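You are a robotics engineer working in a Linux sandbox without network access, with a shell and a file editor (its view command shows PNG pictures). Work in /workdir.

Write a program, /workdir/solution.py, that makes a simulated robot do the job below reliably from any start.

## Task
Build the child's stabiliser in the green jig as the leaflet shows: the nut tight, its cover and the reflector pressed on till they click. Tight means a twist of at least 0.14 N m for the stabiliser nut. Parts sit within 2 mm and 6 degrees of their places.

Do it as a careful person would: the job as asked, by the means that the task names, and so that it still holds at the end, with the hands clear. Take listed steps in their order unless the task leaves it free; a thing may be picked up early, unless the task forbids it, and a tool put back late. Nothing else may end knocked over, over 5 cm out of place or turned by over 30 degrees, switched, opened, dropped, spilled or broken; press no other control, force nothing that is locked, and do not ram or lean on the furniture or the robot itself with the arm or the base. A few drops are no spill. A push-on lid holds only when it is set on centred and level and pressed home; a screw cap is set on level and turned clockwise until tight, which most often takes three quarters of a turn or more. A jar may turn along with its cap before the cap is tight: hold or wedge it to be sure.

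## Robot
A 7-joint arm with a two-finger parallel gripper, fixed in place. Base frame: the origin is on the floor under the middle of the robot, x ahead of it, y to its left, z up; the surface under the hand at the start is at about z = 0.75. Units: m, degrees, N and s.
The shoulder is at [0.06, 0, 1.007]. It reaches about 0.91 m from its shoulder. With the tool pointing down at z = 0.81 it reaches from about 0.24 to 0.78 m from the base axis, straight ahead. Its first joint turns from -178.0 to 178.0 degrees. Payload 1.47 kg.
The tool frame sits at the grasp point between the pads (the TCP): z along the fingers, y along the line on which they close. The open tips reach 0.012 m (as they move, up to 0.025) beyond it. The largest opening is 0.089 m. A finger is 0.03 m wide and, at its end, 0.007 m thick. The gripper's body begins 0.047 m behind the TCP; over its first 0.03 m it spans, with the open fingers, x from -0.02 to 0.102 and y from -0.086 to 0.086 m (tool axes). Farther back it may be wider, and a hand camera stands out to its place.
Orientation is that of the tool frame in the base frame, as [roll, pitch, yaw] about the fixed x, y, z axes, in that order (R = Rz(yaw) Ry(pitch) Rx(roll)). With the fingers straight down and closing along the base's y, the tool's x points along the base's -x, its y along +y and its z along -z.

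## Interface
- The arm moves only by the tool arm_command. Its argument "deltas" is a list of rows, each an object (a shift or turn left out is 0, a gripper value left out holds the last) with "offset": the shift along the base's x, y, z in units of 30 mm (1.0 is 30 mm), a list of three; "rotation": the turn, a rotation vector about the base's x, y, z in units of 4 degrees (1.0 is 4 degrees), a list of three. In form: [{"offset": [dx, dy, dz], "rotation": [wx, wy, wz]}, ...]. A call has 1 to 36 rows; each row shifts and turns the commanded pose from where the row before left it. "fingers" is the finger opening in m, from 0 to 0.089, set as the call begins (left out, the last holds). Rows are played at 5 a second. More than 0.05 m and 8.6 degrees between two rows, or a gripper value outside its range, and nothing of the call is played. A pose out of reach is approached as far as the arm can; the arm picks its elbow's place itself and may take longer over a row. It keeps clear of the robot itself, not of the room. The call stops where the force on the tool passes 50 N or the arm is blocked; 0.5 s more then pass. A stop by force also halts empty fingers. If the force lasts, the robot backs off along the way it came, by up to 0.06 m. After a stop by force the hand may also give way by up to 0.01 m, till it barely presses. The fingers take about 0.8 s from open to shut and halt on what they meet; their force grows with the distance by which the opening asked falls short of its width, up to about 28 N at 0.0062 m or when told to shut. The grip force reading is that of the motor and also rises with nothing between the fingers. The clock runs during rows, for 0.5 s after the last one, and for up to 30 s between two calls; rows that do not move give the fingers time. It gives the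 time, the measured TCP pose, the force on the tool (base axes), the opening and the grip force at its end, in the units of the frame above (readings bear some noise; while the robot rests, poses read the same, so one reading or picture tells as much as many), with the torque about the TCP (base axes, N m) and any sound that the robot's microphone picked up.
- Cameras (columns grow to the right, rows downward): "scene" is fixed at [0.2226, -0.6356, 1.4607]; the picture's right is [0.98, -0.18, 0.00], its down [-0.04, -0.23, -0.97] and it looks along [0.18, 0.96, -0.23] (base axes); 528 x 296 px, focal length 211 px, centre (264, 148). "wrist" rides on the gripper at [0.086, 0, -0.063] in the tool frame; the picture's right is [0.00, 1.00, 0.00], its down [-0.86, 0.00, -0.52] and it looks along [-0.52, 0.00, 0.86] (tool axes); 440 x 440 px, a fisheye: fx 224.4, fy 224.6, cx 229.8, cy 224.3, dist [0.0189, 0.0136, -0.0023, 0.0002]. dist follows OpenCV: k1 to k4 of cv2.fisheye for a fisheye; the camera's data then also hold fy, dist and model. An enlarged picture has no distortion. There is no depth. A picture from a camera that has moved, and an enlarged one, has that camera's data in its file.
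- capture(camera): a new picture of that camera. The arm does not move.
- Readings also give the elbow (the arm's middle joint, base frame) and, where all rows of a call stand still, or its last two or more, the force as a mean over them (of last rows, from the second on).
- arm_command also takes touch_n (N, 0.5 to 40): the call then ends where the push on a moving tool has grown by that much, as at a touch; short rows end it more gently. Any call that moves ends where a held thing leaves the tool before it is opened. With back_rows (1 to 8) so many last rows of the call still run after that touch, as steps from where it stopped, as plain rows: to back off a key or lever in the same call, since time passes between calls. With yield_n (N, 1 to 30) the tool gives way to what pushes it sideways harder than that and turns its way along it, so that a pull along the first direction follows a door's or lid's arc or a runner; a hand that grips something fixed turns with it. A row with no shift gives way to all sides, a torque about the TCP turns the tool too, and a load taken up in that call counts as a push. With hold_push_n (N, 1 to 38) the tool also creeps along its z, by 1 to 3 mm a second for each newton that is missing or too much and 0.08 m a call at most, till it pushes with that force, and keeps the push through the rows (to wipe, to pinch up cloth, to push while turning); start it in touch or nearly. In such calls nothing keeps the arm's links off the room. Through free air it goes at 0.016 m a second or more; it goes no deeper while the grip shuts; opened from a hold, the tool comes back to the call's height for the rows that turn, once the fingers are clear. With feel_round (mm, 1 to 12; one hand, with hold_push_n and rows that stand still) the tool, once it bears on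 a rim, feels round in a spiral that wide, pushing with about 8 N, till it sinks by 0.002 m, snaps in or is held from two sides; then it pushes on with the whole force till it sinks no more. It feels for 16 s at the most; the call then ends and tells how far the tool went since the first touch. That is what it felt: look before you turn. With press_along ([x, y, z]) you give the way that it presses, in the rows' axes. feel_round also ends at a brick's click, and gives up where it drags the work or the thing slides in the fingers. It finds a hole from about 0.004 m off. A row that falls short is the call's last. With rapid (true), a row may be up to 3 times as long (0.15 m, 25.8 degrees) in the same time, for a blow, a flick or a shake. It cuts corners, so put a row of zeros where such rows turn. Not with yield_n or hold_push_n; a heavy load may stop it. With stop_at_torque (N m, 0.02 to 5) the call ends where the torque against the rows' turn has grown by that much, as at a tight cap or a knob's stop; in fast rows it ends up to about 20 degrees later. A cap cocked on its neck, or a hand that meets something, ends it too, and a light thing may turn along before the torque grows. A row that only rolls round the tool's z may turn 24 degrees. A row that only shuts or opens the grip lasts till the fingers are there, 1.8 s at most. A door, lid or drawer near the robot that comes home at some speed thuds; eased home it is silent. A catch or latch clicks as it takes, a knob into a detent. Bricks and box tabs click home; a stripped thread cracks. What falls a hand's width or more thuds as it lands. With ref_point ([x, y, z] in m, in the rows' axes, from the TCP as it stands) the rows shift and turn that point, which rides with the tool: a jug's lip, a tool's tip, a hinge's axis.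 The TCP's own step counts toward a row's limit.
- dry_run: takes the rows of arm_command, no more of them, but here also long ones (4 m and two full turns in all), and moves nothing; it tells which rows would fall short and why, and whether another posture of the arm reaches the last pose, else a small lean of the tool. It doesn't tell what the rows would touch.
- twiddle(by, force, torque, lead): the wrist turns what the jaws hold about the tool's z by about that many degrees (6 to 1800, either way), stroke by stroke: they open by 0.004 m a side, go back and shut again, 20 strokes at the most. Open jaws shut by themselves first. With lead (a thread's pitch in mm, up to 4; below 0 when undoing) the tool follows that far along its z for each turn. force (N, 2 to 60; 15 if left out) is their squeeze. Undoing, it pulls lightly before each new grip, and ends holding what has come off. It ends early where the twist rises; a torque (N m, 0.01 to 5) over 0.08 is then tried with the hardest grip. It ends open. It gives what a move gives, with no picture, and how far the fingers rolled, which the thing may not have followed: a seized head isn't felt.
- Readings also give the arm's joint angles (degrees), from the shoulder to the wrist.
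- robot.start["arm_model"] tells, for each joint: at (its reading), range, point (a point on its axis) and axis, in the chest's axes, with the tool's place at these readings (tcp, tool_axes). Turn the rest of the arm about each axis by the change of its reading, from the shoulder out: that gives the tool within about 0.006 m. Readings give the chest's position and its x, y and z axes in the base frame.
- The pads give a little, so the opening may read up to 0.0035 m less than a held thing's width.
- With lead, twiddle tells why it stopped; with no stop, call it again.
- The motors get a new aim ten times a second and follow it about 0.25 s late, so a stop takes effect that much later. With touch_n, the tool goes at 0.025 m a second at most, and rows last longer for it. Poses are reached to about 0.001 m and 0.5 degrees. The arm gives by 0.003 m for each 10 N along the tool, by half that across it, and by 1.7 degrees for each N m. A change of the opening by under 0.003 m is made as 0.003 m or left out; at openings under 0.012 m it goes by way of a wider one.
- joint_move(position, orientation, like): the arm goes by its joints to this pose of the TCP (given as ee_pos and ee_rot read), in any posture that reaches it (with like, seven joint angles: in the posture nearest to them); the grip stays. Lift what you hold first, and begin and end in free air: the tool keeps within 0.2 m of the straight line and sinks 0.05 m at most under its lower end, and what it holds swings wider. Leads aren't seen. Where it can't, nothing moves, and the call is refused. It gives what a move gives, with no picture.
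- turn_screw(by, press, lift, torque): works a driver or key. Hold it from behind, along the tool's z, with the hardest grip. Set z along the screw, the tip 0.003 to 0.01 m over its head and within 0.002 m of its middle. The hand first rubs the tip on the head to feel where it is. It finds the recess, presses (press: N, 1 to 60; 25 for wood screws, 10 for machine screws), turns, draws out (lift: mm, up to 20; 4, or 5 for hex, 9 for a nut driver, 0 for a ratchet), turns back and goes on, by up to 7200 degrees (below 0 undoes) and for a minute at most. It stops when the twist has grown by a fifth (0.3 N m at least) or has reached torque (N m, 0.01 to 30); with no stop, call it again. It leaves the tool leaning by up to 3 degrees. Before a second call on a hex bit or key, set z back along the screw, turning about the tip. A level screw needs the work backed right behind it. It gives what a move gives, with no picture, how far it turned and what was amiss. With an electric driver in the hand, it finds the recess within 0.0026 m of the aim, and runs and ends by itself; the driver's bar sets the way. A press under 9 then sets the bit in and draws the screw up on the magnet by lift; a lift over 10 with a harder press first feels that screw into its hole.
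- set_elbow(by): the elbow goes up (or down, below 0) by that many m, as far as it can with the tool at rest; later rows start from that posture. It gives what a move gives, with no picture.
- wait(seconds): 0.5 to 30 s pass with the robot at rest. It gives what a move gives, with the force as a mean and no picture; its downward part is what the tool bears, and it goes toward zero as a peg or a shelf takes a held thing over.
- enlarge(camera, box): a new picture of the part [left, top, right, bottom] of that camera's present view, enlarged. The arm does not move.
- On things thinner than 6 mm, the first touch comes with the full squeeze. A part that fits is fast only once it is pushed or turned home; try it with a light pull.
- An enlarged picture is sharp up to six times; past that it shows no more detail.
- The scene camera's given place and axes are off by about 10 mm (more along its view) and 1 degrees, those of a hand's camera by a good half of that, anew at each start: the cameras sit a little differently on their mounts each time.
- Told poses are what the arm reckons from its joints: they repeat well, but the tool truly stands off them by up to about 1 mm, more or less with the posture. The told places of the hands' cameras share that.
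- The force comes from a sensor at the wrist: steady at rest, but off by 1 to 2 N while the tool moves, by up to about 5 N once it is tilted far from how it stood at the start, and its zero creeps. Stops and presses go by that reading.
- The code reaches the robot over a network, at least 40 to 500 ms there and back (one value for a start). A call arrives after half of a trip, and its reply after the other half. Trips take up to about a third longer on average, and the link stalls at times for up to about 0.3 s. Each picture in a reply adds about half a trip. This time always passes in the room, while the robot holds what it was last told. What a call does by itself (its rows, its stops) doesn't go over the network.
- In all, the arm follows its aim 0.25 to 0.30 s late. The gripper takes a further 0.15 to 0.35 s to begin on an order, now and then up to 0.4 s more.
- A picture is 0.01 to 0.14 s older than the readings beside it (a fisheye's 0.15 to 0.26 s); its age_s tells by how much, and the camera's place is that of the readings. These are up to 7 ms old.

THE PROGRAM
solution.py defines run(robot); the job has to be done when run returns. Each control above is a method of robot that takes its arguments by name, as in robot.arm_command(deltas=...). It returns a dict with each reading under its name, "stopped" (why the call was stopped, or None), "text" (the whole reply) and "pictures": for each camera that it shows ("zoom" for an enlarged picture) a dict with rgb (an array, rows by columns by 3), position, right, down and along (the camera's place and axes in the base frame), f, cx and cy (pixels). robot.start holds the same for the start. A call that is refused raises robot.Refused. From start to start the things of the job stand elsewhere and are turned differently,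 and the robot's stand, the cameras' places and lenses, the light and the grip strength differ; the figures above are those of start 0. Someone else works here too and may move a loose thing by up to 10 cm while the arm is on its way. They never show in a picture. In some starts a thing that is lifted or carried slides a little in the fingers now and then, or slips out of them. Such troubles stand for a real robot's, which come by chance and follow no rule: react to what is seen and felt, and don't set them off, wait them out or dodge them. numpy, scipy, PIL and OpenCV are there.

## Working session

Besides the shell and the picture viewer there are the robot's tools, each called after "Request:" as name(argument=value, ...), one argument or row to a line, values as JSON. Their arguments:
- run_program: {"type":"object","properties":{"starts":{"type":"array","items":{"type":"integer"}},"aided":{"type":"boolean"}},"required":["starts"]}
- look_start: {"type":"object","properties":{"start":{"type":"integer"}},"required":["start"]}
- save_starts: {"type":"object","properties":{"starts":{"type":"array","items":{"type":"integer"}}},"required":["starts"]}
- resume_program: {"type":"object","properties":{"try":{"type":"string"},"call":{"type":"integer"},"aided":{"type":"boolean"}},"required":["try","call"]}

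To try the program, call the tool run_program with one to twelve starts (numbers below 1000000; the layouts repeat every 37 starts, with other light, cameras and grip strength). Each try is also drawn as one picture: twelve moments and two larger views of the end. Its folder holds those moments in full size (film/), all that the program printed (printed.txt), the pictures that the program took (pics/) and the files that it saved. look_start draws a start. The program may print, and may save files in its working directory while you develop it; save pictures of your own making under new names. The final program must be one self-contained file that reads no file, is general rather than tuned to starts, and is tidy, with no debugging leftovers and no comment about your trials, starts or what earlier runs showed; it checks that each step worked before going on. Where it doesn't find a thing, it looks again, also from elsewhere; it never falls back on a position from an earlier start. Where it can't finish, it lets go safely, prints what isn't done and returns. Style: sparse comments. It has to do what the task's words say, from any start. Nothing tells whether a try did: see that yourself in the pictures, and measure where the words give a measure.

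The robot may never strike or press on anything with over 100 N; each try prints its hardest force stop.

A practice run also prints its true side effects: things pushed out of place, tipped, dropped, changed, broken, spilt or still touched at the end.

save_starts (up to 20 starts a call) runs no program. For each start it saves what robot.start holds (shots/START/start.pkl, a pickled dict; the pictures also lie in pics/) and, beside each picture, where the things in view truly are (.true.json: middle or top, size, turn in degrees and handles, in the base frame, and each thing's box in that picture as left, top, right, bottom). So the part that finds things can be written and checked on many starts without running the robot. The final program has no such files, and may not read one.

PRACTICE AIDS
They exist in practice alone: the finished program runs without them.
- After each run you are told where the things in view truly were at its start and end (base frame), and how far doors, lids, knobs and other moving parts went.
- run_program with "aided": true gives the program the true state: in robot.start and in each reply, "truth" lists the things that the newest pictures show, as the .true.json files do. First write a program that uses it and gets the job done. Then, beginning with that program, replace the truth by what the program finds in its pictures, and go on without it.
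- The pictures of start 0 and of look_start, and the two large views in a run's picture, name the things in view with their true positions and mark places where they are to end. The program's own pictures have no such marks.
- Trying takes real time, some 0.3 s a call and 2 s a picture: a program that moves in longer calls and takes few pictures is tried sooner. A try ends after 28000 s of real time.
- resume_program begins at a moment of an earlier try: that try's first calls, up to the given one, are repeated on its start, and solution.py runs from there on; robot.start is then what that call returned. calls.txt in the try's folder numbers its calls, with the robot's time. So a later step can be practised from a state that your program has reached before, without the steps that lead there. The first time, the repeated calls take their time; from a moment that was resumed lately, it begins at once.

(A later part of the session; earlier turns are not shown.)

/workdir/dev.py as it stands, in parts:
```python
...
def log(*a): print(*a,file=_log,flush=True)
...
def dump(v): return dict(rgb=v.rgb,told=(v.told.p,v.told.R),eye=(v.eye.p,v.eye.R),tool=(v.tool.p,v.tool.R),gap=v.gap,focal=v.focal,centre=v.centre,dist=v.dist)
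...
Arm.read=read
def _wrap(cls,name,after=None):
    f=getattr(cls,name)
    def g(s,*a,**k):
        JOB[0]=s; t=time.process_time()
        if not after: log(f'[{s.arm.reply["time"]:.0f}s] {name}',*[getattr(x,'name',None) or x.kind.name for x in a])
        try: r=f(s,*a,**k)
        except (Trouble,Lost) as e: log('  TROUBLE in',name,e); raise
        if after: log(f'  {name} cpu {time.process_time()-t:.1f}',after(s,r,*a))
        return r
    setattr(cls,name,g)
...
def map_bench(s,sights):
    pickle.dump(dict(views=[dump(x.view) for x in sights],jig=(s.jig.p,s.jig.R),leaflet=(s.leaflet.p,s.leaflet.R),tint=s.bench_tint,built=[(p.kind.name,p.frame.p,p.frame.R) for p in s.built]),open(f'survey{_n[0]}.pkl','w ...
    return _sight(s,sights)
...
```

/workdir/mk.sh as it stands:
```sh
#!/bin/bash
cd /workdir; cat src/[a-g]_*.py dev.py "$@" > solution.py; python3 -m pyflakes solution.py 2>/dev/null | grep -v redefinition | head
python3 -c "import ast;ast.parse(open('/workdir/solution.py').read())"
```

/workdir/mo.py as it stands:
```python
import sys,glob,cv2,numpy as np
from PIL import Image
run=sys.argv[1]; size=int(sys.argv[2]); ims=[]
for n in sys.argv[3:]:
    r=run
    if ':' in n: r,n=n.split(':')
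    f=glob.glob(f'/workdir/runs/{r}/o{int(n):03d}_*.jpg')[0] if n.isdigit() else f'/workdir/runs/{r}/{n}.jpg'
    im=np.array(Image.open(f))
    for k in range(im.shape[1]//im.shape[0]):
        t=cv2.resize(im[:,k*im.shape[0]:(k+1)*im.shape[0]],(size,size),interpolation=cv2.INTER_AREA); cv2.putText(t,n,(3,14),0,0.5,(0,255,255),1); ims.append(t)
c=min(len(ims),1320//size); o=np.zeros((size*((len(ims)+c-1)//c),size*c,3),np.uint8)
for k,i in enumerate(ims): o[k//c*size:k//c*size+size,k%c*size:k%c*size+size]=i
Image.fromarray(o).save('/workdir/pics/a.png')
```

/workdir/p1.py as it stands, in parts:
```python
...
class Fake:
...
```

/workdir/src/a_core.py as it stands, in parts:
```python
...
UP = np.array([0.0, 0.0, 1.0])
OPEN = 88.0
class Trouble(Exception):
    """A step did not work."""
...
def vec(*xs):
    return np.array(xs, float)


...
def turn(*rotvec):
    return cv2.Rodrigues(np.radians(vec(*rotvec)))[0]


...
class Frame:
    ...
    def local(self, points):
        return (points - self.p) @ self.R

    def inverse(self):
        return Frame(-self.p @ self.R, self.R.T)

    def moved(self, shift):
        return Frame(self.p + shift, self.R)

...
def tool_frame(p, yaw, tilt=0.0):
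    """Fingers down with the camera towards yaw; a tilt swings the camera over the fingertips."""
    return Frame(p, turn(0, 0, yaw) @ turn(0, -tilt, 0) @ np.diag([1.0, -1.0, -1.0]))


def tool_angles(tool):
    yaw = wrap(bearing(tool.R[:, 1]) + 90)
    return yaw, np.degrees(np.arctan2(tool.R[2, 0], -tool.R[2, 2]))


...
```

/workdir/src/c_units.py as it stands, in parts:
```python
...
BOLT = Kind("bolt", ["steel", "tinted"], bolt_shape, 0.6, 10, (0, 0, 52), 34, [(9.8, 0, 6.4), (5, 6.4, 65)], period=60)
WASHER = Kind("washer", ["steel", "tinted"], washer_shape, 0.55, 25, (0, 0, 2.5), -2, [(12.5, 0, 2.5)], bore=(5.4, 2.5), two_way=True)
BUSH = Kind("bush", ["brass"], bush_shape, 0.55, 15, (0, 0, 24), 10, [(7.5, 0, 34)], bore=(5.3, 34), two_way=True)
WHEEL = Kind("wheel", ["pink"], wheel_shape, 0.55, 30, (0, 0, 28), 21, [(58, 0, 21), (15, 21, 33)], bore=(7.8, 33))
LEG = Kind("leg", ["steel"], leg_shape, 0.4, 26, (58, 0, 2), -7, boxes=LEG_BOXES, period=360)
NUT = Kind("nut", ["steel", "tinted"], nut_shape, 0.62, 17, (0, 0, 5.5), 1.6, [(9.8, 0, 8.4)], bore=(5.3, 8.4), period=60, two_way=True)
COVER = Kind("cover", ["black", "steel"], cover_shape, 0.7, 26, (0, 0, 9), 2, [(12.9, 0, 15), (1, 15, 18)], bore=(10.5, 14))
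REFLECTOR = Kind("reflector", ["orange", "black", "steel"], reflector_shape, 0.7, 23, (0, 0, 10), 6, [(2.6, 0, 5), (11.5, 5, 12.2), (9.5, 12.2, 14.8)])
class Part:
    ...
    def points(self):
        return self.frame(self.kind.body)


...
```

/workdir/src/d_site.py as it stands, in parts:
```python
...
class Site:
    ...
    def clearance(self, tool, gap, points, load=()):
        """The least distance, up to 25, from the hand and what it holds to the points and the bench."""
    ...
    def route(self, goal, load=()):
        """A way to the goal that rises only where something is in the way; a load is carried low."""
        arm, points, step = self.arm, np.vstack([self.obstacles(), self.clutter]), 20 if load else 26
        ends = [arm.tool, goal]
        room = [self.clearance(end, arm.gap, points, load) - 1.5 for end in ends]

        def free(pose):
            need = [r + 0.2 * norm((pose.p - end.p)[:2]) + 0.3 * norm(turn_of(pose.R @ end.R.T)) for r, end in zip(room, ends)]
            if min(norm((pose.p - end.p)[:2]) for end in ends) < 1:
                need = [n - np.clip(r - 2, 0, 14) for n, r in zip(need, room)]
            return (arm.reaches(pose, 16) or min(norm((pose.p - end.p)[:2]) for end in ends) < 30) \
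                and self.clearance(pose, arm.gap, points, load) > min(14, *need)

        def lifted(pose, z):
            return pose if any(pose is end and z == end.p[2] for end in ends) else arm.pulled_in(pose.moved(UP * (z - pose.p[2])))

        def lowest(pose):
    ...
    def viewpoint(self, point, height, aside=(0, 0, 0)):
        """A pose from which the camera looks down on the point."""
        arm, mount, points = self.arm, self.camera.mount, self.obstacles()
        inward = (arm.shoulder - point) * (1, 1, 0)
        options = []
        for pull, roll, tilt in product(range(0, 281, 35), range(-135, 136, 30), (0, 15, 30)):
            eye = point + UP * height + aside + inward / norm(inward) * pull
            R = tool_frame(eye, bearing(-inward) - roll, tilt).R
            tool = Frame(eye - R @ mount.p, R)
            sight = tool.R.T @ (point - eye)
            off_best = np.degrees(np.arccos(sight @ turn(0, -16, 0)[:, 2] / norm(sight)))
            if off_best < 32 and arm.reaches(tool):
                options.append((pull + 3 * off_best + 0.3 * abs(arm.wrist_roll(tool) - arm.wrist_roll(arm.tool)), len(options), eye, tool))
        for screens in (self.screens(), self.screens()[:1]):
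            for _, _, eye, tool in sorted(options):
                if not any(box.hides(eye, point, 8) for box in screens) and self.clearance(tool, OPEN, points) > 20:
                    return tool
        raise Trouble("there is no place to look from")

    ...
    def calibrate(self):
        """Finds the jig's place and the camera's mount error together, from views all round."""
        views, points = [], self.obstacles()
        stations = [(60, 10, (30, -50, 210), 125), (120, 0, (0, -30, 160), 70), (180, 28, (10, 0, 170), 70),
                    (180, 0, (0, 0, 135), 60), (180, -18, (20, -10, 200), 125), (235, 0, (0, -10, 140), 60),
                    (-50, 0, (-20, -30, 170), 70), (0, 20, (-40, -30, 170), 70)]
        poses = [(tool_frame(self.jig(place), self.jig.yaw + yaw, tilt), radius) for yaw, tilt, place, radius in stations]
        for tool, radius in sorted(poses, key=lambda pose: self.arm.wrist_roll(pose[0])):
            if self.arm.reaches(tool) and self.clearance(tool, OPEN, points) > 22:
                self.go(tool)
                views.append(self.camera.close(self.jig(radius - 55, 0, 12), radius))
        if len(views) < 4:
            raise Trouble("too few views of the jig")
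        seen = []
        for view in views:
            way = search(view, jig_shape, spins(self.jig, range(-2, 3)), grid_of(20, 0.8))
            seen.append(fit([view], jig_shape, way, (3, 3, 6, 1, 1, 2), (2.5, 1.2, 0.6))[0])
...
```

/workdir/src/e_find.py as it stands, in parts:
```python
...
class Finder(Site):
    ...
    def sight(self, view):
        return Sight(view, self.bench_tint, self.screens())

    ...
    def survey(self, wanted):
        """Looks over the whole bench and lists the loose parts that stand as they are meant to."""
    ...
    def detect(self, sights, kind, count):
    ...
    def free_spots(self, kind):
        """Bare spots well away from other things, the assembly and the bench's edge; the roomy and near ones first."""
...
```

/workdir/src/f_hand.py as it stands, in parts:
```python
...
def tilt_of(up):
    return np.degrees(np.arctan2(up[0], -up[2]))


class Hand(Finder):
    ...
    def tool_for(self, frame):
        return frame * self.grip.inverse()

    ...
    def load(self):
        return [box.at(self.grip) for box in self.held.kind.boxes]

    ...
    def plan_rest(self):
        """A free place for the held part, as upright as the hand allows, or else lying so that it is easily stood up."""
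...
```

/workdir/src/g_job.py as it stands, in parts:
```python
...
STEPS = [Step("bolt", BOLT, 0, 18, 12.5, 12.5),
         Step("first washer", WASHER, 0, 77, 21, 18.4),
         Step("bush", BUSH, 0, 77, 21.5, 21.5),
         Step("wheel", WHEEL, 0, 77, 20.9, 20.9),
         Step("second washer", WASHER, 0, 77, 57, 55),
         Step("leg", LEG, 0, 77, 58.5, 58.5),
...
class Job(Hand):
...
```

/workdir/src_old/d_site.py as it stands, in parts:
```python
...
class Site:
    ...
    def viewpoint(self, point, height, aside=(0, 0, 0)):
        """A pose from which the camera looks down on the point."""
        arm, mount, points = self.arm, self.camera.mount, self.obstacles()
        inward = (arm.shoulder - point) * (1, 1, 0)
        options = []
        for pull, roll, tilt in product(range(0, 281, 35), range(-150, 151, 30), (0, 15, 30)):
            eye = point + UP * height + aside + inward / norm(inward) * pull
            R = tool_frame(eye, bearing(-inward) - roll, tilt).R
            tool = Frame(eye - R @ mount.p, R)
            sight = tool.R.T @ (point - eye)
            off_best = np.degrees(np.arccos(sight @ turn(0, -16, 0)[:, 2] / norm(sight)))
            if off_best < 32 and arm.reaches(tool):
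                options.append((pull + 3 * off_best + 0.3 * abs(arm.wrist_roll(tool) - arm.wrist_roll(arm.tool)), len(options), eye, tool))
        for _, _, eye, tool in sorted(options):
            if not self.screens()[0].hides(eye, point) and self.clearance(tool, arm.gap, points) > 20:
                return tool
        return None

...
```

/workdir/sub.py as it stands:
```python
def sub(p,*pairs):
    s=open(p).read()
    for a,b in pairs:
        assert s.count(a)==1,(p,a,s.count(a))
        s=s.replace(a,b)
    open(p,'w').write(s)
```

Request:
run_program(
  starts=[16,1,2,3,6,10],
  aided=true,
)

```text
start 16: the program ran to its end; ended at 314 s after 138 calls; force stops 0; side effects: none; picture: runs/029_start16/film.png
truly, at the start (base frame, m): stabiliser axle bolt middle [0.554, 0.299, 0.782], turned -103.0 degrees; stabiliser washer middle [0.619, 0.256, 0.771], turned -55.0 degrees; brass wheel bush middle [0.492, 0.314, 0.767], turned -13.0 degrees; pink stabiliser wheel middle [0.367, 0.803, 0.766], turned -9.0 degrees; stabiliser washer middle [0.644, 0.219, 0.771], turned -55.0 degrees; white stabiliser leg middle [0.669, 0.306, 0.79], turned -48.0 degrees; stabiliser washer middle [0.67, 0.182, 0.771], turned -55.0 degrees; stabiliser nut middle [0.38, 0.536, 0.754], turned 172.0 degrees; black nut cover middle [0.439, 0.416, 0.759], turned -142.0 degrees
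truly, at the end (base frame, m): stabiliser axle bolt middle [0.46, 0.487, 0.795], turned -105.0 degrees; stabiliser washer middle [0.46, 0.487, 0.77], turned -9.0 degrees; brass wheel bush middle [0.45, 0.405, 0.757], turned -136.0 degrees; pink stabiliser wheel middle [0.367, 0.803, 0.766], turned -9.0 degrees; stabiliser washer middle [0.645, 0.219, 0.771], turned -56.0 degrees; white stabiliser leg middle [0.669, 0.306, 0.79], turned -48.0 degrees; stabiliser washer middle [0.67, 0.181, 0.771], turned -56.0 degrees; stabiliser nut middle [0.38, 0.536, 0.754], turned 172.0 degrees; black nut cover middle [0.319, 0.577, 0.759], turned -83.0 degrees; stabiliser leaflet middle [0.631, 0.56, 0.883], turned -44.0 degrees; leg rest middle [0.665, 0.311, 0.778], turned -48.0 degrees; washer peg board middle [0.645, 0.219, 0.762], turned -56.0 degrees; reflector rest middle [0.778, 0.325, 0.756], turned -45.0 degrees; hand brush middle [0.884, 0.248, 0.789], turned 50.0 degrees
bush: the move ended early
Not done: bush, wheel, second washer, leg, third washer, nut, cover, reflector (the bush cannot be put down)

start 1: the program ran to its end; ended at 777 s after 295 calls; force stops 0; side effects: none; picture: runs/029_start1/film.png
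truly, at the start (base frame, m): stabiliser axle bolt middle [0.245, 0.682, 0.782], turned -150.0 degrees; brass wheel bush middle [0.49, 0.337, 0.767], turned -85.0 degrees; pink stabiliser wheel middle [0.338, 0.782, 0.766], turned -37.0 degrees; white stabiliser leg middle [0.701, 0.295, 0.79], turned -50.0 degrees; black nut cover middle [0.249, 0.602, 0.759], turned 150.0 degrees
truly, at the end (base frame, m): pink stabiliser wheel middle [0.46, 0.488, 0.788], turned 14.0 degrees; stabiliser washer middle [0.46, 0.488, 0.807], turned -11.0 degrees; white stabiliser leg middle [0.514, 0.434, 0.828], turned -45.0 degrees; stabiliser washer middle [0.46, 0.488, 0.813], turned 32.0 degrees; black nut cover middle [0.46, 0.488, 0.824], turned 155.0 degrees; round orange reflector middle [0.49, 0.458, 0.814], turned 100.0 degrees; stabiliser leaflet middle [0.627, 0.57, 0.883], turned -45.0 degrees; washer peg board middle [0.655, 0.228, 0.762], turned -37.0 degrees; leg rest middle [0.697, 0.299, 0.778], turned -50.0 degrees; reflector rest middle [0.778, 0.325, 0.756], turned -45.0 degrees; hand brush middle [0.884, 0.248, 0.789], turned 50.0 degrees
The stabiliser is built.

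start 2: the program ran to its end; ended at 878 s after 345 calls; force stops 0; side effects: none; picture: runs/029_start2/film.png
truly, at the start (base frame, m): stabiliser axle bolt middle [0.325, 0.552, 0.782], turned -26.0 degrees; stabiliser washer middle [0.579, 0.141, 0.771], turned -53.0 degrees; brass wheel bush middle [0.378, 0.607, 0.767], turned 52.0 degrees; pink stabiliser wheel middle [0.244, 0.706, 0.766], turned 43.0 degrees; stabiliser washer middle [0.606, 0.105, 0.771], turned -53.0 degrees; white stabiliser leg middle [0.677, 0.168, 0.79], turned -55.0 degrees; stabiliser washer middle [0.634, 0.069, 0.771], turned -53.0 degrees; stabiliser nut middle [0.318, 0.487, 0.754], turned 50.0 degrees; black nut cover middle [0.421, 0.274, 0.759], turned 119.0 degrees; washer peg board middle [0.606, 0.105, 0.762], turned -53.0 degrees
truly, at the end (base frame, m): pink stabiliser wheel middle [0.424, 0.382, 0.788], turned 44.0 degrees; stabiliser washer middle [0.424, 0.382, 0.807], turned -19.0 degrees; white stabiliser leg middle [0.479, 0.328, 0.828], turned -45.0 degrees; stabiliser washer middle [0.425, 0.382, 0.813], turned 13.0 degrees; black nut cover middle [0.424, 0.382, 0.824], turned -178.0 degrees; round orange reflector middle [0.455, 0.352, 0.814], turned -159.0 degrees; stabiliser leaflet middle [0.592, 0.464, 0.883], turned -45.0 degrees; washer peg board middle [0.606, 0.105, 0.762], turned -53.0 degrees; leg rest middle [0.674, 0.172, 0.778], turned -55.0 degrees; reflector rest middle [0.743, 0.219, 0.756], turned -45.0 degrees
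reflector: the reflector is not where it seemed to be
reflector: the fingers met something beside the reflector
reflector: the fingers met something beside the reflector
The stabiliser is built.

start 3: the program ran to its end; ended at 702 s after 279 calls; force stops 0; side effects: none; picture: runs/029_start3/film.png
truly, at the start (base frame, m): stabiliser axle bolt middle [0.051, 0.67, 0.782], turned -110.0 degrees; brass wheel bush middle [0.333, 0.47, 0.767], turned -19.0 degrees; pink stabiliser wheel middle [0.181, 0.765, 0.766], turned 166.0 degrees; white stabiliser leg middle [0.544, 0.252, 0.79], turned -45.0 degrees; stabiliser nut middle [0.242, 0.517, 0.754], turned -164.0 degrees; black nut cover middle [0.162, 0.525, 0.759], turned -88.0 degrees
truly, at the end (base frame, m): stabiliser washer middle [0.283, 0.453, 0.807], turned -14.0 degrees; pink stabiliser wheel middle [0.283, 0.452, 0.788], turned 177.0 degrees; white stabiliser leg middle [0.337, 0.399, 0.828], turned -45.0 degrees; stabiliser washer middle [0.283, 0.452, 0.813], turned -8.0 degrees; black nut cover middle [0.283, 0.452, 0.824], turned -90.0 degrees; round orange reflector middle [0.313, 0.422, 0.814], turned 93.0 degrees; stabiliser leaflet middle [0.45, 0.535, 0.883], turned -45.0 degrees; washer peg board middle [0.463, 0.215, 0.762], turned -62.0 degrees; leg rest middle [0.54, 0.256, 0.778], turned -45.0 degrees; reflector rest middle [0.601, 0.29, 0.756], turned -45.0 degrees
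The stabiliser is built.

start 6: the program ran to its end; ended at 570 s after 255 calls; force stops 0; side effects: none; picture: runs/029_start6/film.png
truly, at the start (base frame, m): stabiliser axle bolt middle [0.606, -0.261, 0.782], turned 149.0 degrees; stabiliser washer middle [0.198, -0.604, 0.771], turned -132.0 degrees; brass wheel bush middle [0.479, -0.402, 0.767], turned -105.0 degrees; pink stabiliser wheel middle [0.7, -0.353, 0.766], turned -78.0 degrees; stabiliser washer middle [0.168, -0.638, 0.771], turned -132.0 degrees; white stabiliser leg middle [0.213, -0.714, 0.79], turned -137.0 degrees; stabiliser washer middle [0.138, -0.671, 0.771], turned -132.0 degrees; stabiliser nut middle [0.293, -0.507, 0.754], turned -4.0 degrees; black nut cover middle [0.373, -0.565, 0.759], turned 36.0 degrees; round orange reflector middle [0.237, -0.547, 0.757], turned -101.0 degrees
truly, at the end (base frame, m): stabiliser axle bolt middle [0.393, -0.422, 0.767], turned 124.0 degrees; stabiliser washer middle [0.382, -0.407, 0.759], turned 93.0 degrees; brass wheel bush middle [0.416, -0.459, 0.779], turned -29.0 degrees; pink stabiliser wheel middle [0.7, -0.353, 0.766], turned -78.0 degrees; white stabiliser leg middle [0.213, -0.714, 0.79], turned -137.0 degrees; stabiliser nut middle [0.293, -0.507, 0.754], turned -4.0 degrees; black nut cover middle [0.55, -0.357, 0.759], turned -70.0 degrees; round orange reflector middle [0.237, -0.547, 0.757], turned -101.0 degrees; stabiliser leaflet middle [0.5, -0.627, 0.883], turned -135.0 degrees; washer peg board middle [0.168, -0.638, 0.762], turned -132.0 degrees; leg rest middle [0.217, -0.709, 0.778], turned -137.0 degrees; reflector rest middle [0.255, -0.778, 0.756], turned -135.0 degrees
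bush: the bush does not go on
bush: the bush does not go on
bush: the bush is not seen on its seat
Not done: bush, wheel, second washer, leg, third washer, nut, cover, reflector (the bush is nowhere to be seen)

start 10: the program ran to its end; ended at 816 s after 288 calls; force stops 0; side effects: none; picture: runs/029_start10/film.png
truly, at the start (base frame, m): stabiliser axle bolt middle [0.287, 0.442, 0.782], turned 172.0 degrees; stabiliser washer middle [0.527, 0.159, 0.771], turned -55.0 degrees; brass wheel bush middle [0.248, 0.457, 0.767], turned -39.0 degrees; pink stabiliser wheel middle [0.176, 0.68, 0.766], turned -43.0 degrees; stabiliser washer middle [0.553, 0.122, 0.771], turned -55.0 degrees; white stabiliser leg middle [0.601, 0.188, 0.79], turned -44.0 degrees; stabiliser washer middle [0.579, 0.086, 0.771], turned -55.0 degrees; stabiliser nut middle [0.365, 0.251, 0.754], turned 36.0 degrees; black nut cover middle [0.214, 0.489, 0.759], turned 52.0 degrees; round orange reflector middle [0.45, 0.197, 0.757], turned 147.0 degrees; washer peg board middle [0.553, 0.122, 0.762], turned -55.0 degrees; leg rest middle [0.597, 0.192, 0.778], turned -44.0 degrees
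truly, at the end (base frame, m): pink stabiliser wheel middle [0.354, 0.382, 0.788], turned -50.0 degrees; stabiliser washer middle [0.354, 0.382, 0.807], turned -12.0 degrees; white stabiliser leg middle [0.408, 0.328, 0.828], turned -45.0 degrees; stabiliser washer middle [0.354, 0.381, 0.813], turned 12.0 degrees; black nut cover middle [0.354, 0.382, 0.824], turned 60.0 degrees; round orange reflector middle [0.384, 0.352, 0.814], turned -126.0 degrees; stabiliser leaflet middle [0.521, 0.464, 0.883], turned -45.0 degrees; washer peg board middle [0.553, 0.122, 0.762], turned -55.0 degrees; leg rest middle [0.597, 0.192, 0.778], turned -44.0 degrees; reflector rest middle [0.672, 0.219, 0.756], turned -45.0 degrees; hand brush middle [0.778, 0.142, 0.789], turned 50.0 degrees
The stabiliser is built.
```

```bash
cd /workdir && sed 's/  */ /g; s/\[ /[/g' runs/029_start16/log.txt | sed -n '/pick bush/,$p' | cut -c1-150 | head -30; echo; sed 's/  */ /g; s/\[ /[/g' runs/029_start6/log.txt | sed -n '/insert bolt/,$p' | grep -v "measure\|pinpoint" | cut -c1-150 | head -48
```

```text
[217s] pick bush
 o022 measure bush 0.77 [145.4 -100.4 -0.1] lean 0 moved [-0. -0. 0.1]
 o023 measure bush 0.88 [145.5 -100.3 -0.1] lean 0 moved [-0.1 0. 0.1]
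 measure cpu 0.4 true-est [-0.3 0.2 0.1] tilt 0 est 0
 plan_pick cpu 0.2 bush angles [100. 0.] gap 29 room 8.0 pad [0. 0. 11.]
 o024 pinpoint bush 0.93 [145.4 -100.5 0. ] lean 0 moved [0. -0.2 -0.1]
 o025 pinpoint bush 1.00 [145.4 -100.5 0. ] lean 0 moved [0. -0. -0.]
 o026 regauge bush 1.00 [145.7 -99.1 0.1] lean 0 moved [-0.1 0.1 0. ]
 regauge cpu 0.1 true-est [-0.2 -0.5 -0. ] tilt 0 est 0 gap 14.4
[235s] insert bush
 reply 238.1 stopped in row 10: the held thing left the tool; the commanded pose is now the measured one {} 
 TROUBLE in insert the move ended early
[242s] seek bush
 o027 LOCATE bush guess [56.3 -38. 0. ] 0.71 [56.5 -38.1 6.8] true-est [-0.4 0.2 0.3] tilt 90 est 90
 plan_pick cpu 0.1 nut angles [150. 0.] gap 31 room 8.0 pad [0. 0. 21.1]
[259s] pick bush
 o028 measure bush 0.67 [39.8 -38.1 6.6] lean 90 moved [0.2 -0.1 0.1]
 measure cpu 0.2 true-est [-0.5 0.5 0.3] tilt 90 est 90
 plan_pick cpu 0.0 bush None
 plan_pick cpu 1.2 bush angles [135. 20.] gap 76 room 1.7 ROUGH pad [-9. 27. 21.5]
 o029 pinpoint bush 0.66 [39.5 -37.7 6.8] lean 90 moved [0.4 0.5 -0.1]
 o030 pinpoint bush 0.70 [39.4 -37.5 6.8] lean 90 moved [0. 0.1 0. ]
[294s] put_down
 TROUBLE in plan_rest the bush cannot be put down
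 TROUBLE in put_down the bush cannot be put down
 push 3 foot [39.8 -65.2 6.5] F [-0.4 -0.4 0.9] gap 15.2
END 0 bolt[0.3, -0.6, 45.1] washer[0.3, -0.6, 20.1] bush[51.2, -65.7, 7.1] wheel[-288.8, 157.3, 16.1] washer[320.6, -59.6, 21.1] leg[276.1, 18.9, 40.1

[165s] insert bolt
 o012 regauge bolt 0.75 [0. 0. 32.8] lean 0 moved [0.4 0.4 -0. ]
 regauge cpu 0.1 true-est [0.3 1. -0.1] tilt 1 est 0 gap 10.1
 o013 regauge bolt 0.77 [-0.3 -0.5 20.2] lean 0 moved [0.1 0.3 -0. ]
 regauge cpu 0.1 true-est [0.2 0.5 0.5] tilt 0 est 0 gap 10.1
 push 4 foot [0.2 0.9 12.2] F [-0.1 -0.2 -0.6] gap 10.1
 o014 find_on_axis bolt 0.89 [-0.3 0.2 12.8] lean 0 moved [0.2 0.3 0.1]
[184s] pick washer
 plan_pick cpu 0.4 washer angles [10. 0.] gap 39 room 7.6 pad [0. 0. 20.4]
 o019 regauge washer 0.81 [258. -54.2 19.8] lean 0 moved [0.2 0.1 0.1]
 regauge cpu 0.1 true-est [1.6 -0.2 0.1] tilt 1 est 0 gap 23.5
[203s] insert first washer
 o020 regauge washer 0.89 [-1.4 -0.7 92. ] lean 0 moved [-0.1 0. -0. ]
 regauge cpu 0.1 true-est [0.7 0.5 -0.1] tilt 1 est 0 gap 23.5
 o021 regauge washer 0.83 [-0.1 -0.2 79.5] lean 0 moved [-0.2 0.2 -0. ]
 regauge cpu 0.1 true-est [1.3 0.8 0.3] tilt 1 est 0 gap 23.5
 o022 find_on_axis washer 0.78 [-0.6 -0.5 18.8] lean 0 moved [0.6 0.2 -0.8]
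[229s] pick bush
 plan_pick cpu 0.1 bush angles [20. 0.] gap 29 room 8.0 pad [0. 0. 11.]
 o027 regauge bush 1.00 [-83.2 2. -0.7] lean 0 moved [0. 0.1 -0. ]
 regauge cpu 0.1 true-est [2.2 1.3 0.9] tilt 0 est 0 gap 15.1
[244s] insert bush
 o028 regauge bush 0.98 [0. 0.3 91.9] lean 0 moved [-0. 0. -0.]
 regauge cpu 0.1 true-est [2.1 1.2 0.2] tilt 0 est 0 gap 15.1
 o029 regauge bush 0.98 [-0.3 -0.2 79.2] lean 0 moved [0. -0. -0.]
 regauge cpu 0.1 true-est [1.2 1.6 1. ] tilt 0 est 0 gap 15.1
 push 4 foot [0.1 0.3 67.5] F [-0.1 -0.1 0. ] gap 15.1
 reply 274.8 {'the tool went since the first touch': [-0.0015, 0.0022, -0.0003]} 
 push feel foot [-0.7 -1.4 67.5] F [0.4 0.6 7. ] gap 15.1
 push 4 foot [-0.4 -1.4 67.3] F [0.3 -0.4 -0.6] gap 15.1
 TROUBLE in insert the bush does not go on
[279s] put_down
 plan_rest cpu 0.1 [-117.1 -44. 0. ] lean 0 tool [50. 0.]
 push 3 foot [-116.7 -44.5 -0.6] F [-0.2 0. 0.1] gap 15.1
[290s] pick bush
 plan_pick cpu 0.2 bush angles [20. 0.] gap 29 room 8.0 pad [0. 0. 11.]
 o034 regauge bush 1.00 [-117.3 -45.2 -0.2] lean 0 moved [-0.3 0.1 -0. ]
 regauge cpu 0.1 true-est [1.6 0.9 0.4] tilt 0 est 0 gap 15.1
[306s] insert bush
 o035 regauge bush 0.98 [-0.1 -0.3 91.9] lean 0 moved [-0. -0. -0.]
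 regauge cpu 0.1 true-est [1.4 0.7 0.3] tilt 0 est 0 gap 15.1
 o036 regauge bush 0.98 [0. -0.1 79.1] lean 0 moved [-0. -0. -0.]
 regauge cpu 0.1 true-est [1.3 1. 0.1] tilt 0 est 0 gap 15.1
 push 4 foot [0.5 0.6 29.2] F [0. -0.5 0.3] gap 15.1
 reply 341.8 {'the tool went since the first touch': [0.0015, -0.0009, -0.0012]} 
 push feel foot [0.2 2.2 27.5] F [-4.4 2. 9.1] gap 14.5
 push 4 foot [0.1 2.2 27.8] F [-1.6 -0.6 1.3] gap 14.5
 TROUBLE in insert the bush does not go on
```

```bash
cd /workdir && head -2 runs/029_start6/log.txt | cut -c1-300; sed 's/  */ /g; s/\[ /[/g' runs/029_start6/log.txt | sed -n '/^\[306s/,$p' | grep -v "measure\|pinpoint" | cut -c1-150 | tail -n +11| head -40; python3 mo.py 029_start6 330 21 22 29 $(ls runs/029_start6 | grep -E "^o04[0-9].*(regauge|axis)" | cut -c2-4 | tail -4) end
```

```text
  calibrate cpu 3.7 (array([ 416.8, -460. ,  749.9]), np.float64(-134.8))
  survey cpu 41.4 bolt[-273,-7,0] wash[303,-51,20] wash[258,-53,20] wash[348,-50,20] bush[-84,4,0] whee[-273,127,0] leg[250,35,20] nut[122,-54,0] cove[108,43,0] refl[191,-65,0] clutter 363 bulk 663
[347s] put_down
 plan_rest cpu 0.1 [-117.1 -44. 0. ] lean 0 tool [50. 0.]
 push 3 foot [-117. -44.3 -1.1] F [0.1 -0.1 0. ] gap 14.5
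[358s] pick bush
 plan_pick cpu 0.2 bush angles [20. 0.] gap 29 room 8.0 pad [0. 0. 11.]
 o041 regauge bush 1.00 [-117.3 -45.5 -0. ] lean 0 moved [-0.2 0. 0. ]
 regauge cpu 0.1 true-est [0.8 0.7 0.2] tilt 0 est 0 gap 14.7
[374s] insert bush
 o042 regauge bush 1.00 [0.4 0.4 91.8] lean 0 moved [0. 0. 0.]
 regauge cpu 0.1 true-est [1.3 0.6 0.3] tilt 0 est 0 gap 14.7
 o043 regauge bush 1.00 [0.1 -0.1 79.2] lean 0 moved [0. 0. 0.]
 regauge cpu 0.1 true-est [1.4 1.1 -0.1] tilt 0 est 0 gap 14.7
 push 4 foot [1. 0.8 35.2] F [0.5 -1.5 0.4] gap 14.7
 push feel foot [0.4 1.9 26. ] F [0.4 -0.3 0. ] gap 14.5
 push 4 foot [0.2 2.4 25.3] F [0.4 -0.8 -1.1] gap 14.5
 o044 find_on_axis bush 0.46 [-0.4 -1. 18. ] lean 0 moved [0.4 -0.3 1.5]
 TROUBLE in insert the bush is not seen on its seat
 o045 find_on_axis bush 0.35 [0.3 -1.1 18.7] lean 0 moved [-0.8 -0. 0.4]
 o046 check_assembly bush 0.31 [-4.2 2. 23.5] lean 16 moved [1.1 -0.8 0.7]
[416s] seek bush
 o047 LOCATE bush guess [258.5 -51.9 0. ] 0.29 [250.8 -54. 10.8] true-est [214.3 140.8 18.4] tilt 0 est 70
 o048 LOCATE bush guess [390.2 42.1 0. ] 0.00
 o049 LOCATE bush guess [389.2 42.5 0. ] 0.00
 TROUBLE in seek the bush is nowhere to be seen
END 0 bolt[-10.2, -43.7, 17.1] washer[-13.1, -62.0, 9.1] bush[-0.2, -1.3, 29.1] wheel[-275.6, 125.4, 16.1] washer[301.6, -51.0, 21.1] leg[323.8, 34.5,
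```

View /workdir/pics/a.png

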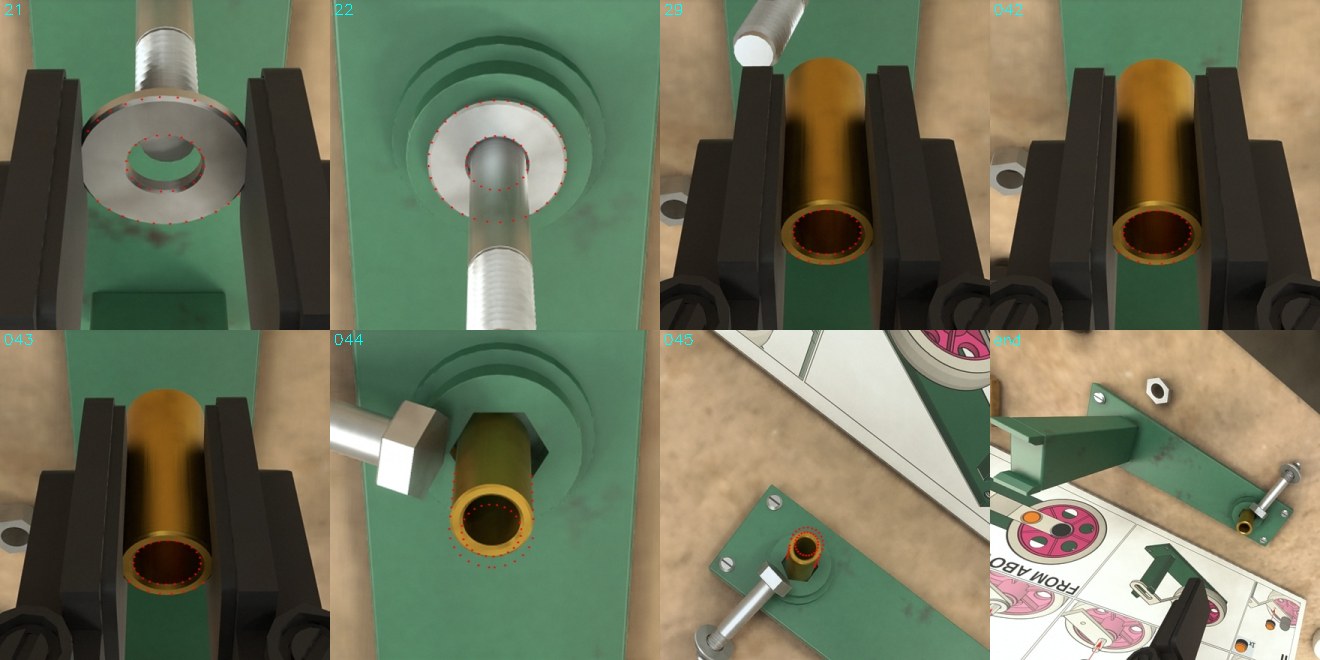

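```bash
cd /workdir && python3 mo.py 029_start6 330 24 26 27 28; grep -E " 2(2[5-9]|[34][0-9]|5[0-9])\.[0-9] s" runs/029_start6/calls.txt | tr '\n' ';'
```

```text
99 225.3 s arm_command;100 227.1 s arm_command;101 229.1 s arm_command;102 229.2 s enlarge;103 231.5 s arm_command;104 231.6 s enlarge;105 233.5 s arm_command;106 235.6 s arm_command;107 235.6 s enlarge;108 238.5 s arm_command;109 240.1 s arm_command;110 242.3 s arm_command;111 242.4 s enlarge;112 244.5 s arm_command;113 248.2 s arm_command;114 248.3 s enlarge;115 250.2 s arm_command;116 251.9 s arm_command;117 253.5 s arm_command;118 253.6 s enlarge;119 254.9 s arm_command;120 257.6 s arm_command;
```

View /workdir/pics/a.png

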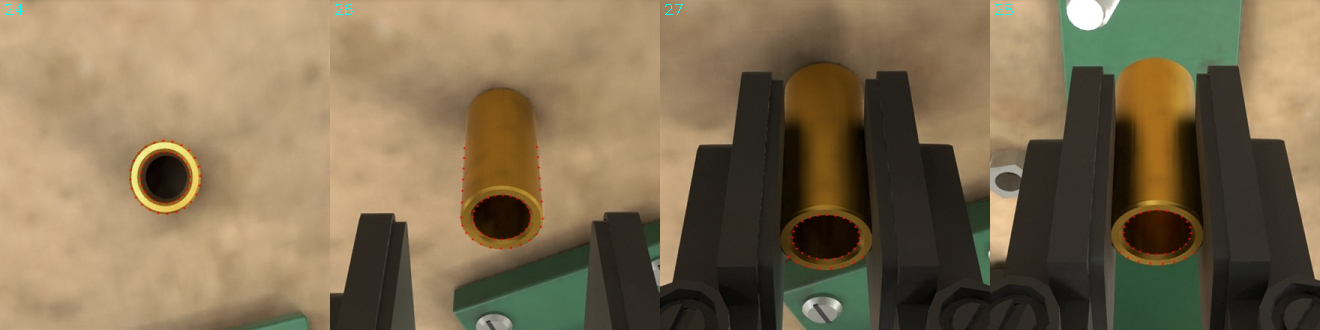

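```bash
cd /workdir && cat > x1.py <<'E'

def run(robot):
    r=robot.capture(camera='scene'); r2=robot.capture(camera='wrist')
    print([(x['centre'],x['tilt']) for x in r['truth']+r2['truth'] if 'bolt' in x['name']], r['ee_pos'], r['ee_rot'])
E
./mk.sh x1.py
```

```text
(no output)
```

Request:
resume_program(
  try="029_start6",
  call=112,
  aided=true,
)

```text
start 6: the program crashed; ended at 245 s after 2 calls; force stops 0; side effects: stab bush is still touched; picture: runs/030_start6/film.png
truly, at the start (base frame, m): stabiliser axle bolt middle [0.606, -0.261, 0.782], turned 149.0 degrees; stabiliser washer middle [0.198, -0.604, 0.771], turned -132.0 degrees; brass wheel bush middle [0.479, -0.402, 0.767], turned -105.0 degrees; pink stabiliser wheel middle [0.7, -0.353, 0.766], turned -78.0 degrees; stabiliser washer middle [0.168, -0.638, 0.771], turned -132.0 degrees; white stabiliser leg middle [0.213, -0.714, 0.79], turned -137.0 degrees; stabiliser washer middle [0.138, -0.671, 0.771], turned -132.0 degrees; stabiliser nut middle [0.293, -0.507, 0.754], turned -4.0 degrees; black nut cover middle [0.373, -0.565, 0.759], turned 36.0 degrees; round orange reflector middle [0.237, -0.547, 0.757], turned -101.0 degrees
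truly, at the end (base frame, m): stabiliser axle bolt middle [0.415, -0.452, 0.795], turned 166.0 degrees; brass wheel bush middle [0.479, -0.401, 0.788], turned -104.0 degrees; pink stabiliser wheel middle [0.7, -0.353, 0.766], turned -78.0 degrees; white stabiliser leg middle [0.213, -0.714, 0.79], turned -137.0 degrees; stabiliser nut middle [0.293, -0.507, 0.754], turned -4.0 degrees; black nut cover middle [0.55, -0.357, 0.759], turned -70.0 degrees; stabiliser leaflet middle [0.5, -0.627, 0.883], turned -135.0 degrees; washer peg board middle [0.168, -0.638, 0.762], turned -132.0 degrees; leg rest middle [0.217, -0.709, 0.778], turned -137.0 degrees
Traceback (most recent call last):
  File "solution.py", line 1873, in run
    print([(x['centre'],x['tilt']) for x in r['truth']+r2['truth'] if 'bolt' in x['name']], r['ee_pos'], r['ee_rot'])
                                                                                            ~^^^^^^^^^^
KeyError: 'ee_pos'
```

```bash
cd /workdir && cat > x1.py <<'E'

def run(robot):
    r=robot.capture(camera='scene'); r2=robot.capture(camera='wrist'); q=robot.wait(seconds=0.5)
    print([(x['centre'],x['tilt']) for x in r['truth']+r2['truth'] if 'bolt' in x['name']], q['ee_pos'], q['ee_rot'],q['finger_gap'])
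E
./mk.sh x1.py; cat > t14.py <<'E'
from p1 import *
d=survey('029_start6',0); s=Job(Fake(6)); s.jig=d['jig']; s.leaflet=d['leaflet']; s.level=s.jig.p[2]
s.built=[Part(BOLT,s.jig*Frame((0,0,12.5)))]
s.loose=[Part(BUSH,s.jig*Frame((-84,3,0)))]
T=[]
for n in (22,24,26,27):
    v=pickle.load(open(f'runs/029_start6/v{n:03d}.pkl','rb'))[0]; T.append((Frame(*v['tool']),v['gap']))
    print(n,s.jig.local(T[-1][0].p),np.round(tool_angles(T[-1][0])),v['gap'])
for (a,g0),(b,g) in zip(T[:2],T[1:3]):
    s.arm.tool=s.arm.aim=a; s.arm.gap=g
    for p in s.route(b): print('   ',s.jig.local(p.p),np.round(tool_angles(p)),round(s.clearance(p,g,s.built[0].points()),1))
    print()
E
python3 t14.py
```

```text
22 [ -1.08  -0.56 128.45] [45.  0.] 34.0
24 [-11.1  -10.71 101.84] [31. 15.] 35.3
26 [-84.32   2.97  73.31] [20. -0.] 29.2
27 [-84.4   2.6  35. ] [20.  0.] 15.100000000000001
    [ -1.08  -0.56 128.45] [45.  0.] 25.0
    [ -4.42  -3.95 128.45] [41.  5.] 25.0
    [ -7.76  -7.33 119.58] [36. 10.] 16.3
    [-11.1  -10.71 110.71] [31. 15.] 6.0
    [-11.1  -10.71 101.84] [31. 15.] -0.1

    [-11.1  -10.71 101.84] [31. 15.] -2.6
    [-29.4   -7.29 101.84] [28. 11.] 9.9
    [-47.71  -3.87  94.71] [26.  7.] 24.8
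    [-66.02  -0.45  87.58] [23.  4.] 25.0
    [-84.32   2.97  80.44] [20. -0.] 25.0
    [-84.32   2.97  73.31] [20. -0.] 25.0
```

Request:
resume_program(
  try="029_start6",
  call=104,
  aided=true,
)

```text
start 6: the program ran to its end; ended at 233 s after 3 calls; force stops 0; side effects: stab bolt is still touched; picture: runs/031_start6/film.png
truly, at the start (base frame, m): stabiliser axle bolt middle [0.606, -0.261, 0.782], turned 149.0 degrees; stabiliser washer middle [0.198, -0.604, 0.771], turned -132.0 degrees; brass wheel bush middle [0.479, -0.402, 0.767], turned -105.0 degrees; pink stabiliser wheel middle [0.7, -0.353, 0.766], turned -78.0 degrees; stabiliser washer middle [0.168, -0.638, 0.771], turned -132.0 degrees; white stabiliser leg middle [0.213, -0.714, 0.79], turned -137.0 degrees; stabiliser washer middle [0.138, -0.671, 0.771], turned -132.0 degrees; stabiliser nut middle [0.293, -0.507, 0.754], turned -4.0 degrees; black nut cover middle [0.373, -0.565, 0.759], turned 36.0 degrees; round orange reflector middle [0.237, -0.547, 0.757], turned -101.0 degrees
truly, at the end (base frame, m): stabiliser axle bolt middle [0.417, -0.458, 0.795], turned 165.0 degrees; stabiliser washer middle [0.417, -0.459, 0.771], turned -98.0 degrees; brass wheel bush middle [0.479, -0.402, 0.767], turned -105.0 degrees; pink stabiliser wheel middle [0.7, -0.353, 0.766], turned -78.0 degrees; white stabiliser leg middle [0.213, -0.714, 0.79], turned -137.0 degrees; stabiliser nut middle [0.293, -0.507, 0.754], turned -4.0 degrees; black nut cover middle [0.55, -0.357, 0.759], turned -70.0 degrees; stabiliser leaflet middle [0.5, -0.627, 0.883], turned -135.0 degrees; washer peg board middle [0.168, -0.638, 0.762], turned -132.0 degrees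; leg rest middle [0.217, -0.709, 0.778], turned -137.0 degrees
[([0.416, -0.458, 0.795], 4), ([0.416, -0.457, 0.795], 5)] [0.4158, -0.4431, 0.8451] [-179.9, -15.2, 31.1] 0.034
```

```bash
cd /workdir && python3 - <<'E'
from sub import sub
sub('src/d_site.py',("self.clearance(tool, OPEN, points) > 20:","self.clearance(tool, arm.gap, points) > 20:"),
("self.clearance(tool, OPEN, points) > 22:","self.clearance(tool, self.arm.gap, points) > 22:"),
('''for end in ends]

        def free''','''for end in ends]
        if room[1] < -2:
            raise Trouble("something is in the hand's way")

        def free'''))
sub('dev.py',('''log('  TROUBLE in',name,e); raise''','''log('  TROUBLE in',name,e,snap(s) if not hasattr(e,'s') else ''); e.s=1; raise'''),
("def _wrap(cls","""def _plain(x):
    if isinstance(x,Kind): return ('K',x.name)
    if isinstance(x,Step): return ('S',x.name)
    if isinstance(x,(Frame,Box,Part,Arm,Camera,Job,View)): return ('O',type(x).__name__,{k:_plain(v) for k,v in vars(x).items() if k not in ('robot','reply','smooth') and not (k=='arm' and isinstance(x,Camera))})
    if isinstance(x,list): return [_plain(v) for v in x]
    if isinstance(x,dict): return ('D',[(_plain(k),_plain(v)) for k,v in x.items()])
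    return x
_k=[0]
def snap(s):
    _k[0]+=1; pickle.dump(_plain(s),open(f's{_k[0]}.pkl','wb')); return f's{_k[0]}'
def _wrap(cls"""))
open('off.py','a').write('''
def unsnap(run,k):
    def un(x):
        if isinstance(x,list): return [un(v) for v in x]
        if isinstance(x,tuple) and x and isinstance(x[0],str):
            if x[0]=='K': return globals()[x[1].upper()]
            if x[0]=='S': return [s for s in STEPS if s.name==x[1]][0]
            if x[0]=='D': return {un(a):un(b) for a,b in x[1]}
            if x[0]=='O':
                o=object.__new__(globals()[x[1]]); vars(o).update({k:un(v) for k,v in x[2].items()}); return o
        return x
    s=un(pickle.load(open(f'/workdir/runs/{run}/s{k}.pkl','rb'))); s.camera.arm=s.arm; return s
''')
E
cat > t15.py <<'E'
from p1 import *
d=survey('029_start16',0); s=Job(Fake(16)); s.jig=d['jig']; s.leaflet=d['leaflet']; s.level=s.jig.p[2]; s.bench_tint=d['tint']
S=[s.sight(v) for v in d['views']]
for k in (WASHER,WHEEL,LEG,NUT,COVER,REFLECTOR): s.detect(S,k,3 if k is WASHER else 1)
s.built=[Part(BOLT,s.jig*Frame((0,0,12.5)))]; s.map_bench(S)
F=Frame(*pickle.load(open('runs/029_start16/v030.pkl','rb'))[2]); p=Part(BUSH,F,True)
for tilt in (20,0,-20,45):
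  R=tool_frame(F.p,135,tilt).R; t=Frame(F(BUSH.grip)-R@vec(-9,0,21.5),R); s.arm.tool=s.arm.aim=t.moved(UP*20); s.arm.gap=15; s.held=p; s.grip=t.inverse()*F
  print('own tilt',tilt_of(s.grip.R[:,2]),s.grip.R[1],len(s.free_spots(BUSH)))
  try: f=s.plan_rest(); print(f.lean,tool_angles(s.tool_for(f)))
  except Lost as e: print(e)
E
python3 t15.py
```

```text
own tilt -69.95668295398141 [-0.    1.   -0.02] 6
the bush cannot be put down
own tilt -89.95668295398141 [-0.    1.   -0.02] 6
the bush cannot be put down
own tilt -109.95668295398141 [-0.    1.   -0.02] 6
the bush cannot be put down
own tilt -44.956682953981414 [-0.    1.   -0.02] 6
the bush cannot be put down
```

```bash
cd /workdir && cat >> t15.py <<'E'
axis=s.grip.R[1]*np.sign(tilt_of(s.grip.R[:,2]))
for lean in (0,15,90,120):
    print(lean,np.round(tool_angles(s.tool_for(Frame((0,0,0),turn(*axis*lean))))))
E
python3 t15.py | tail -4; grep -n "def plan_rest" -A12 src_021/f_hand.py
```

```text
0 [-180.  -45.]
15 [-180.  -60.]
90 [-180. -135.]
120 [-180. -165.]
```

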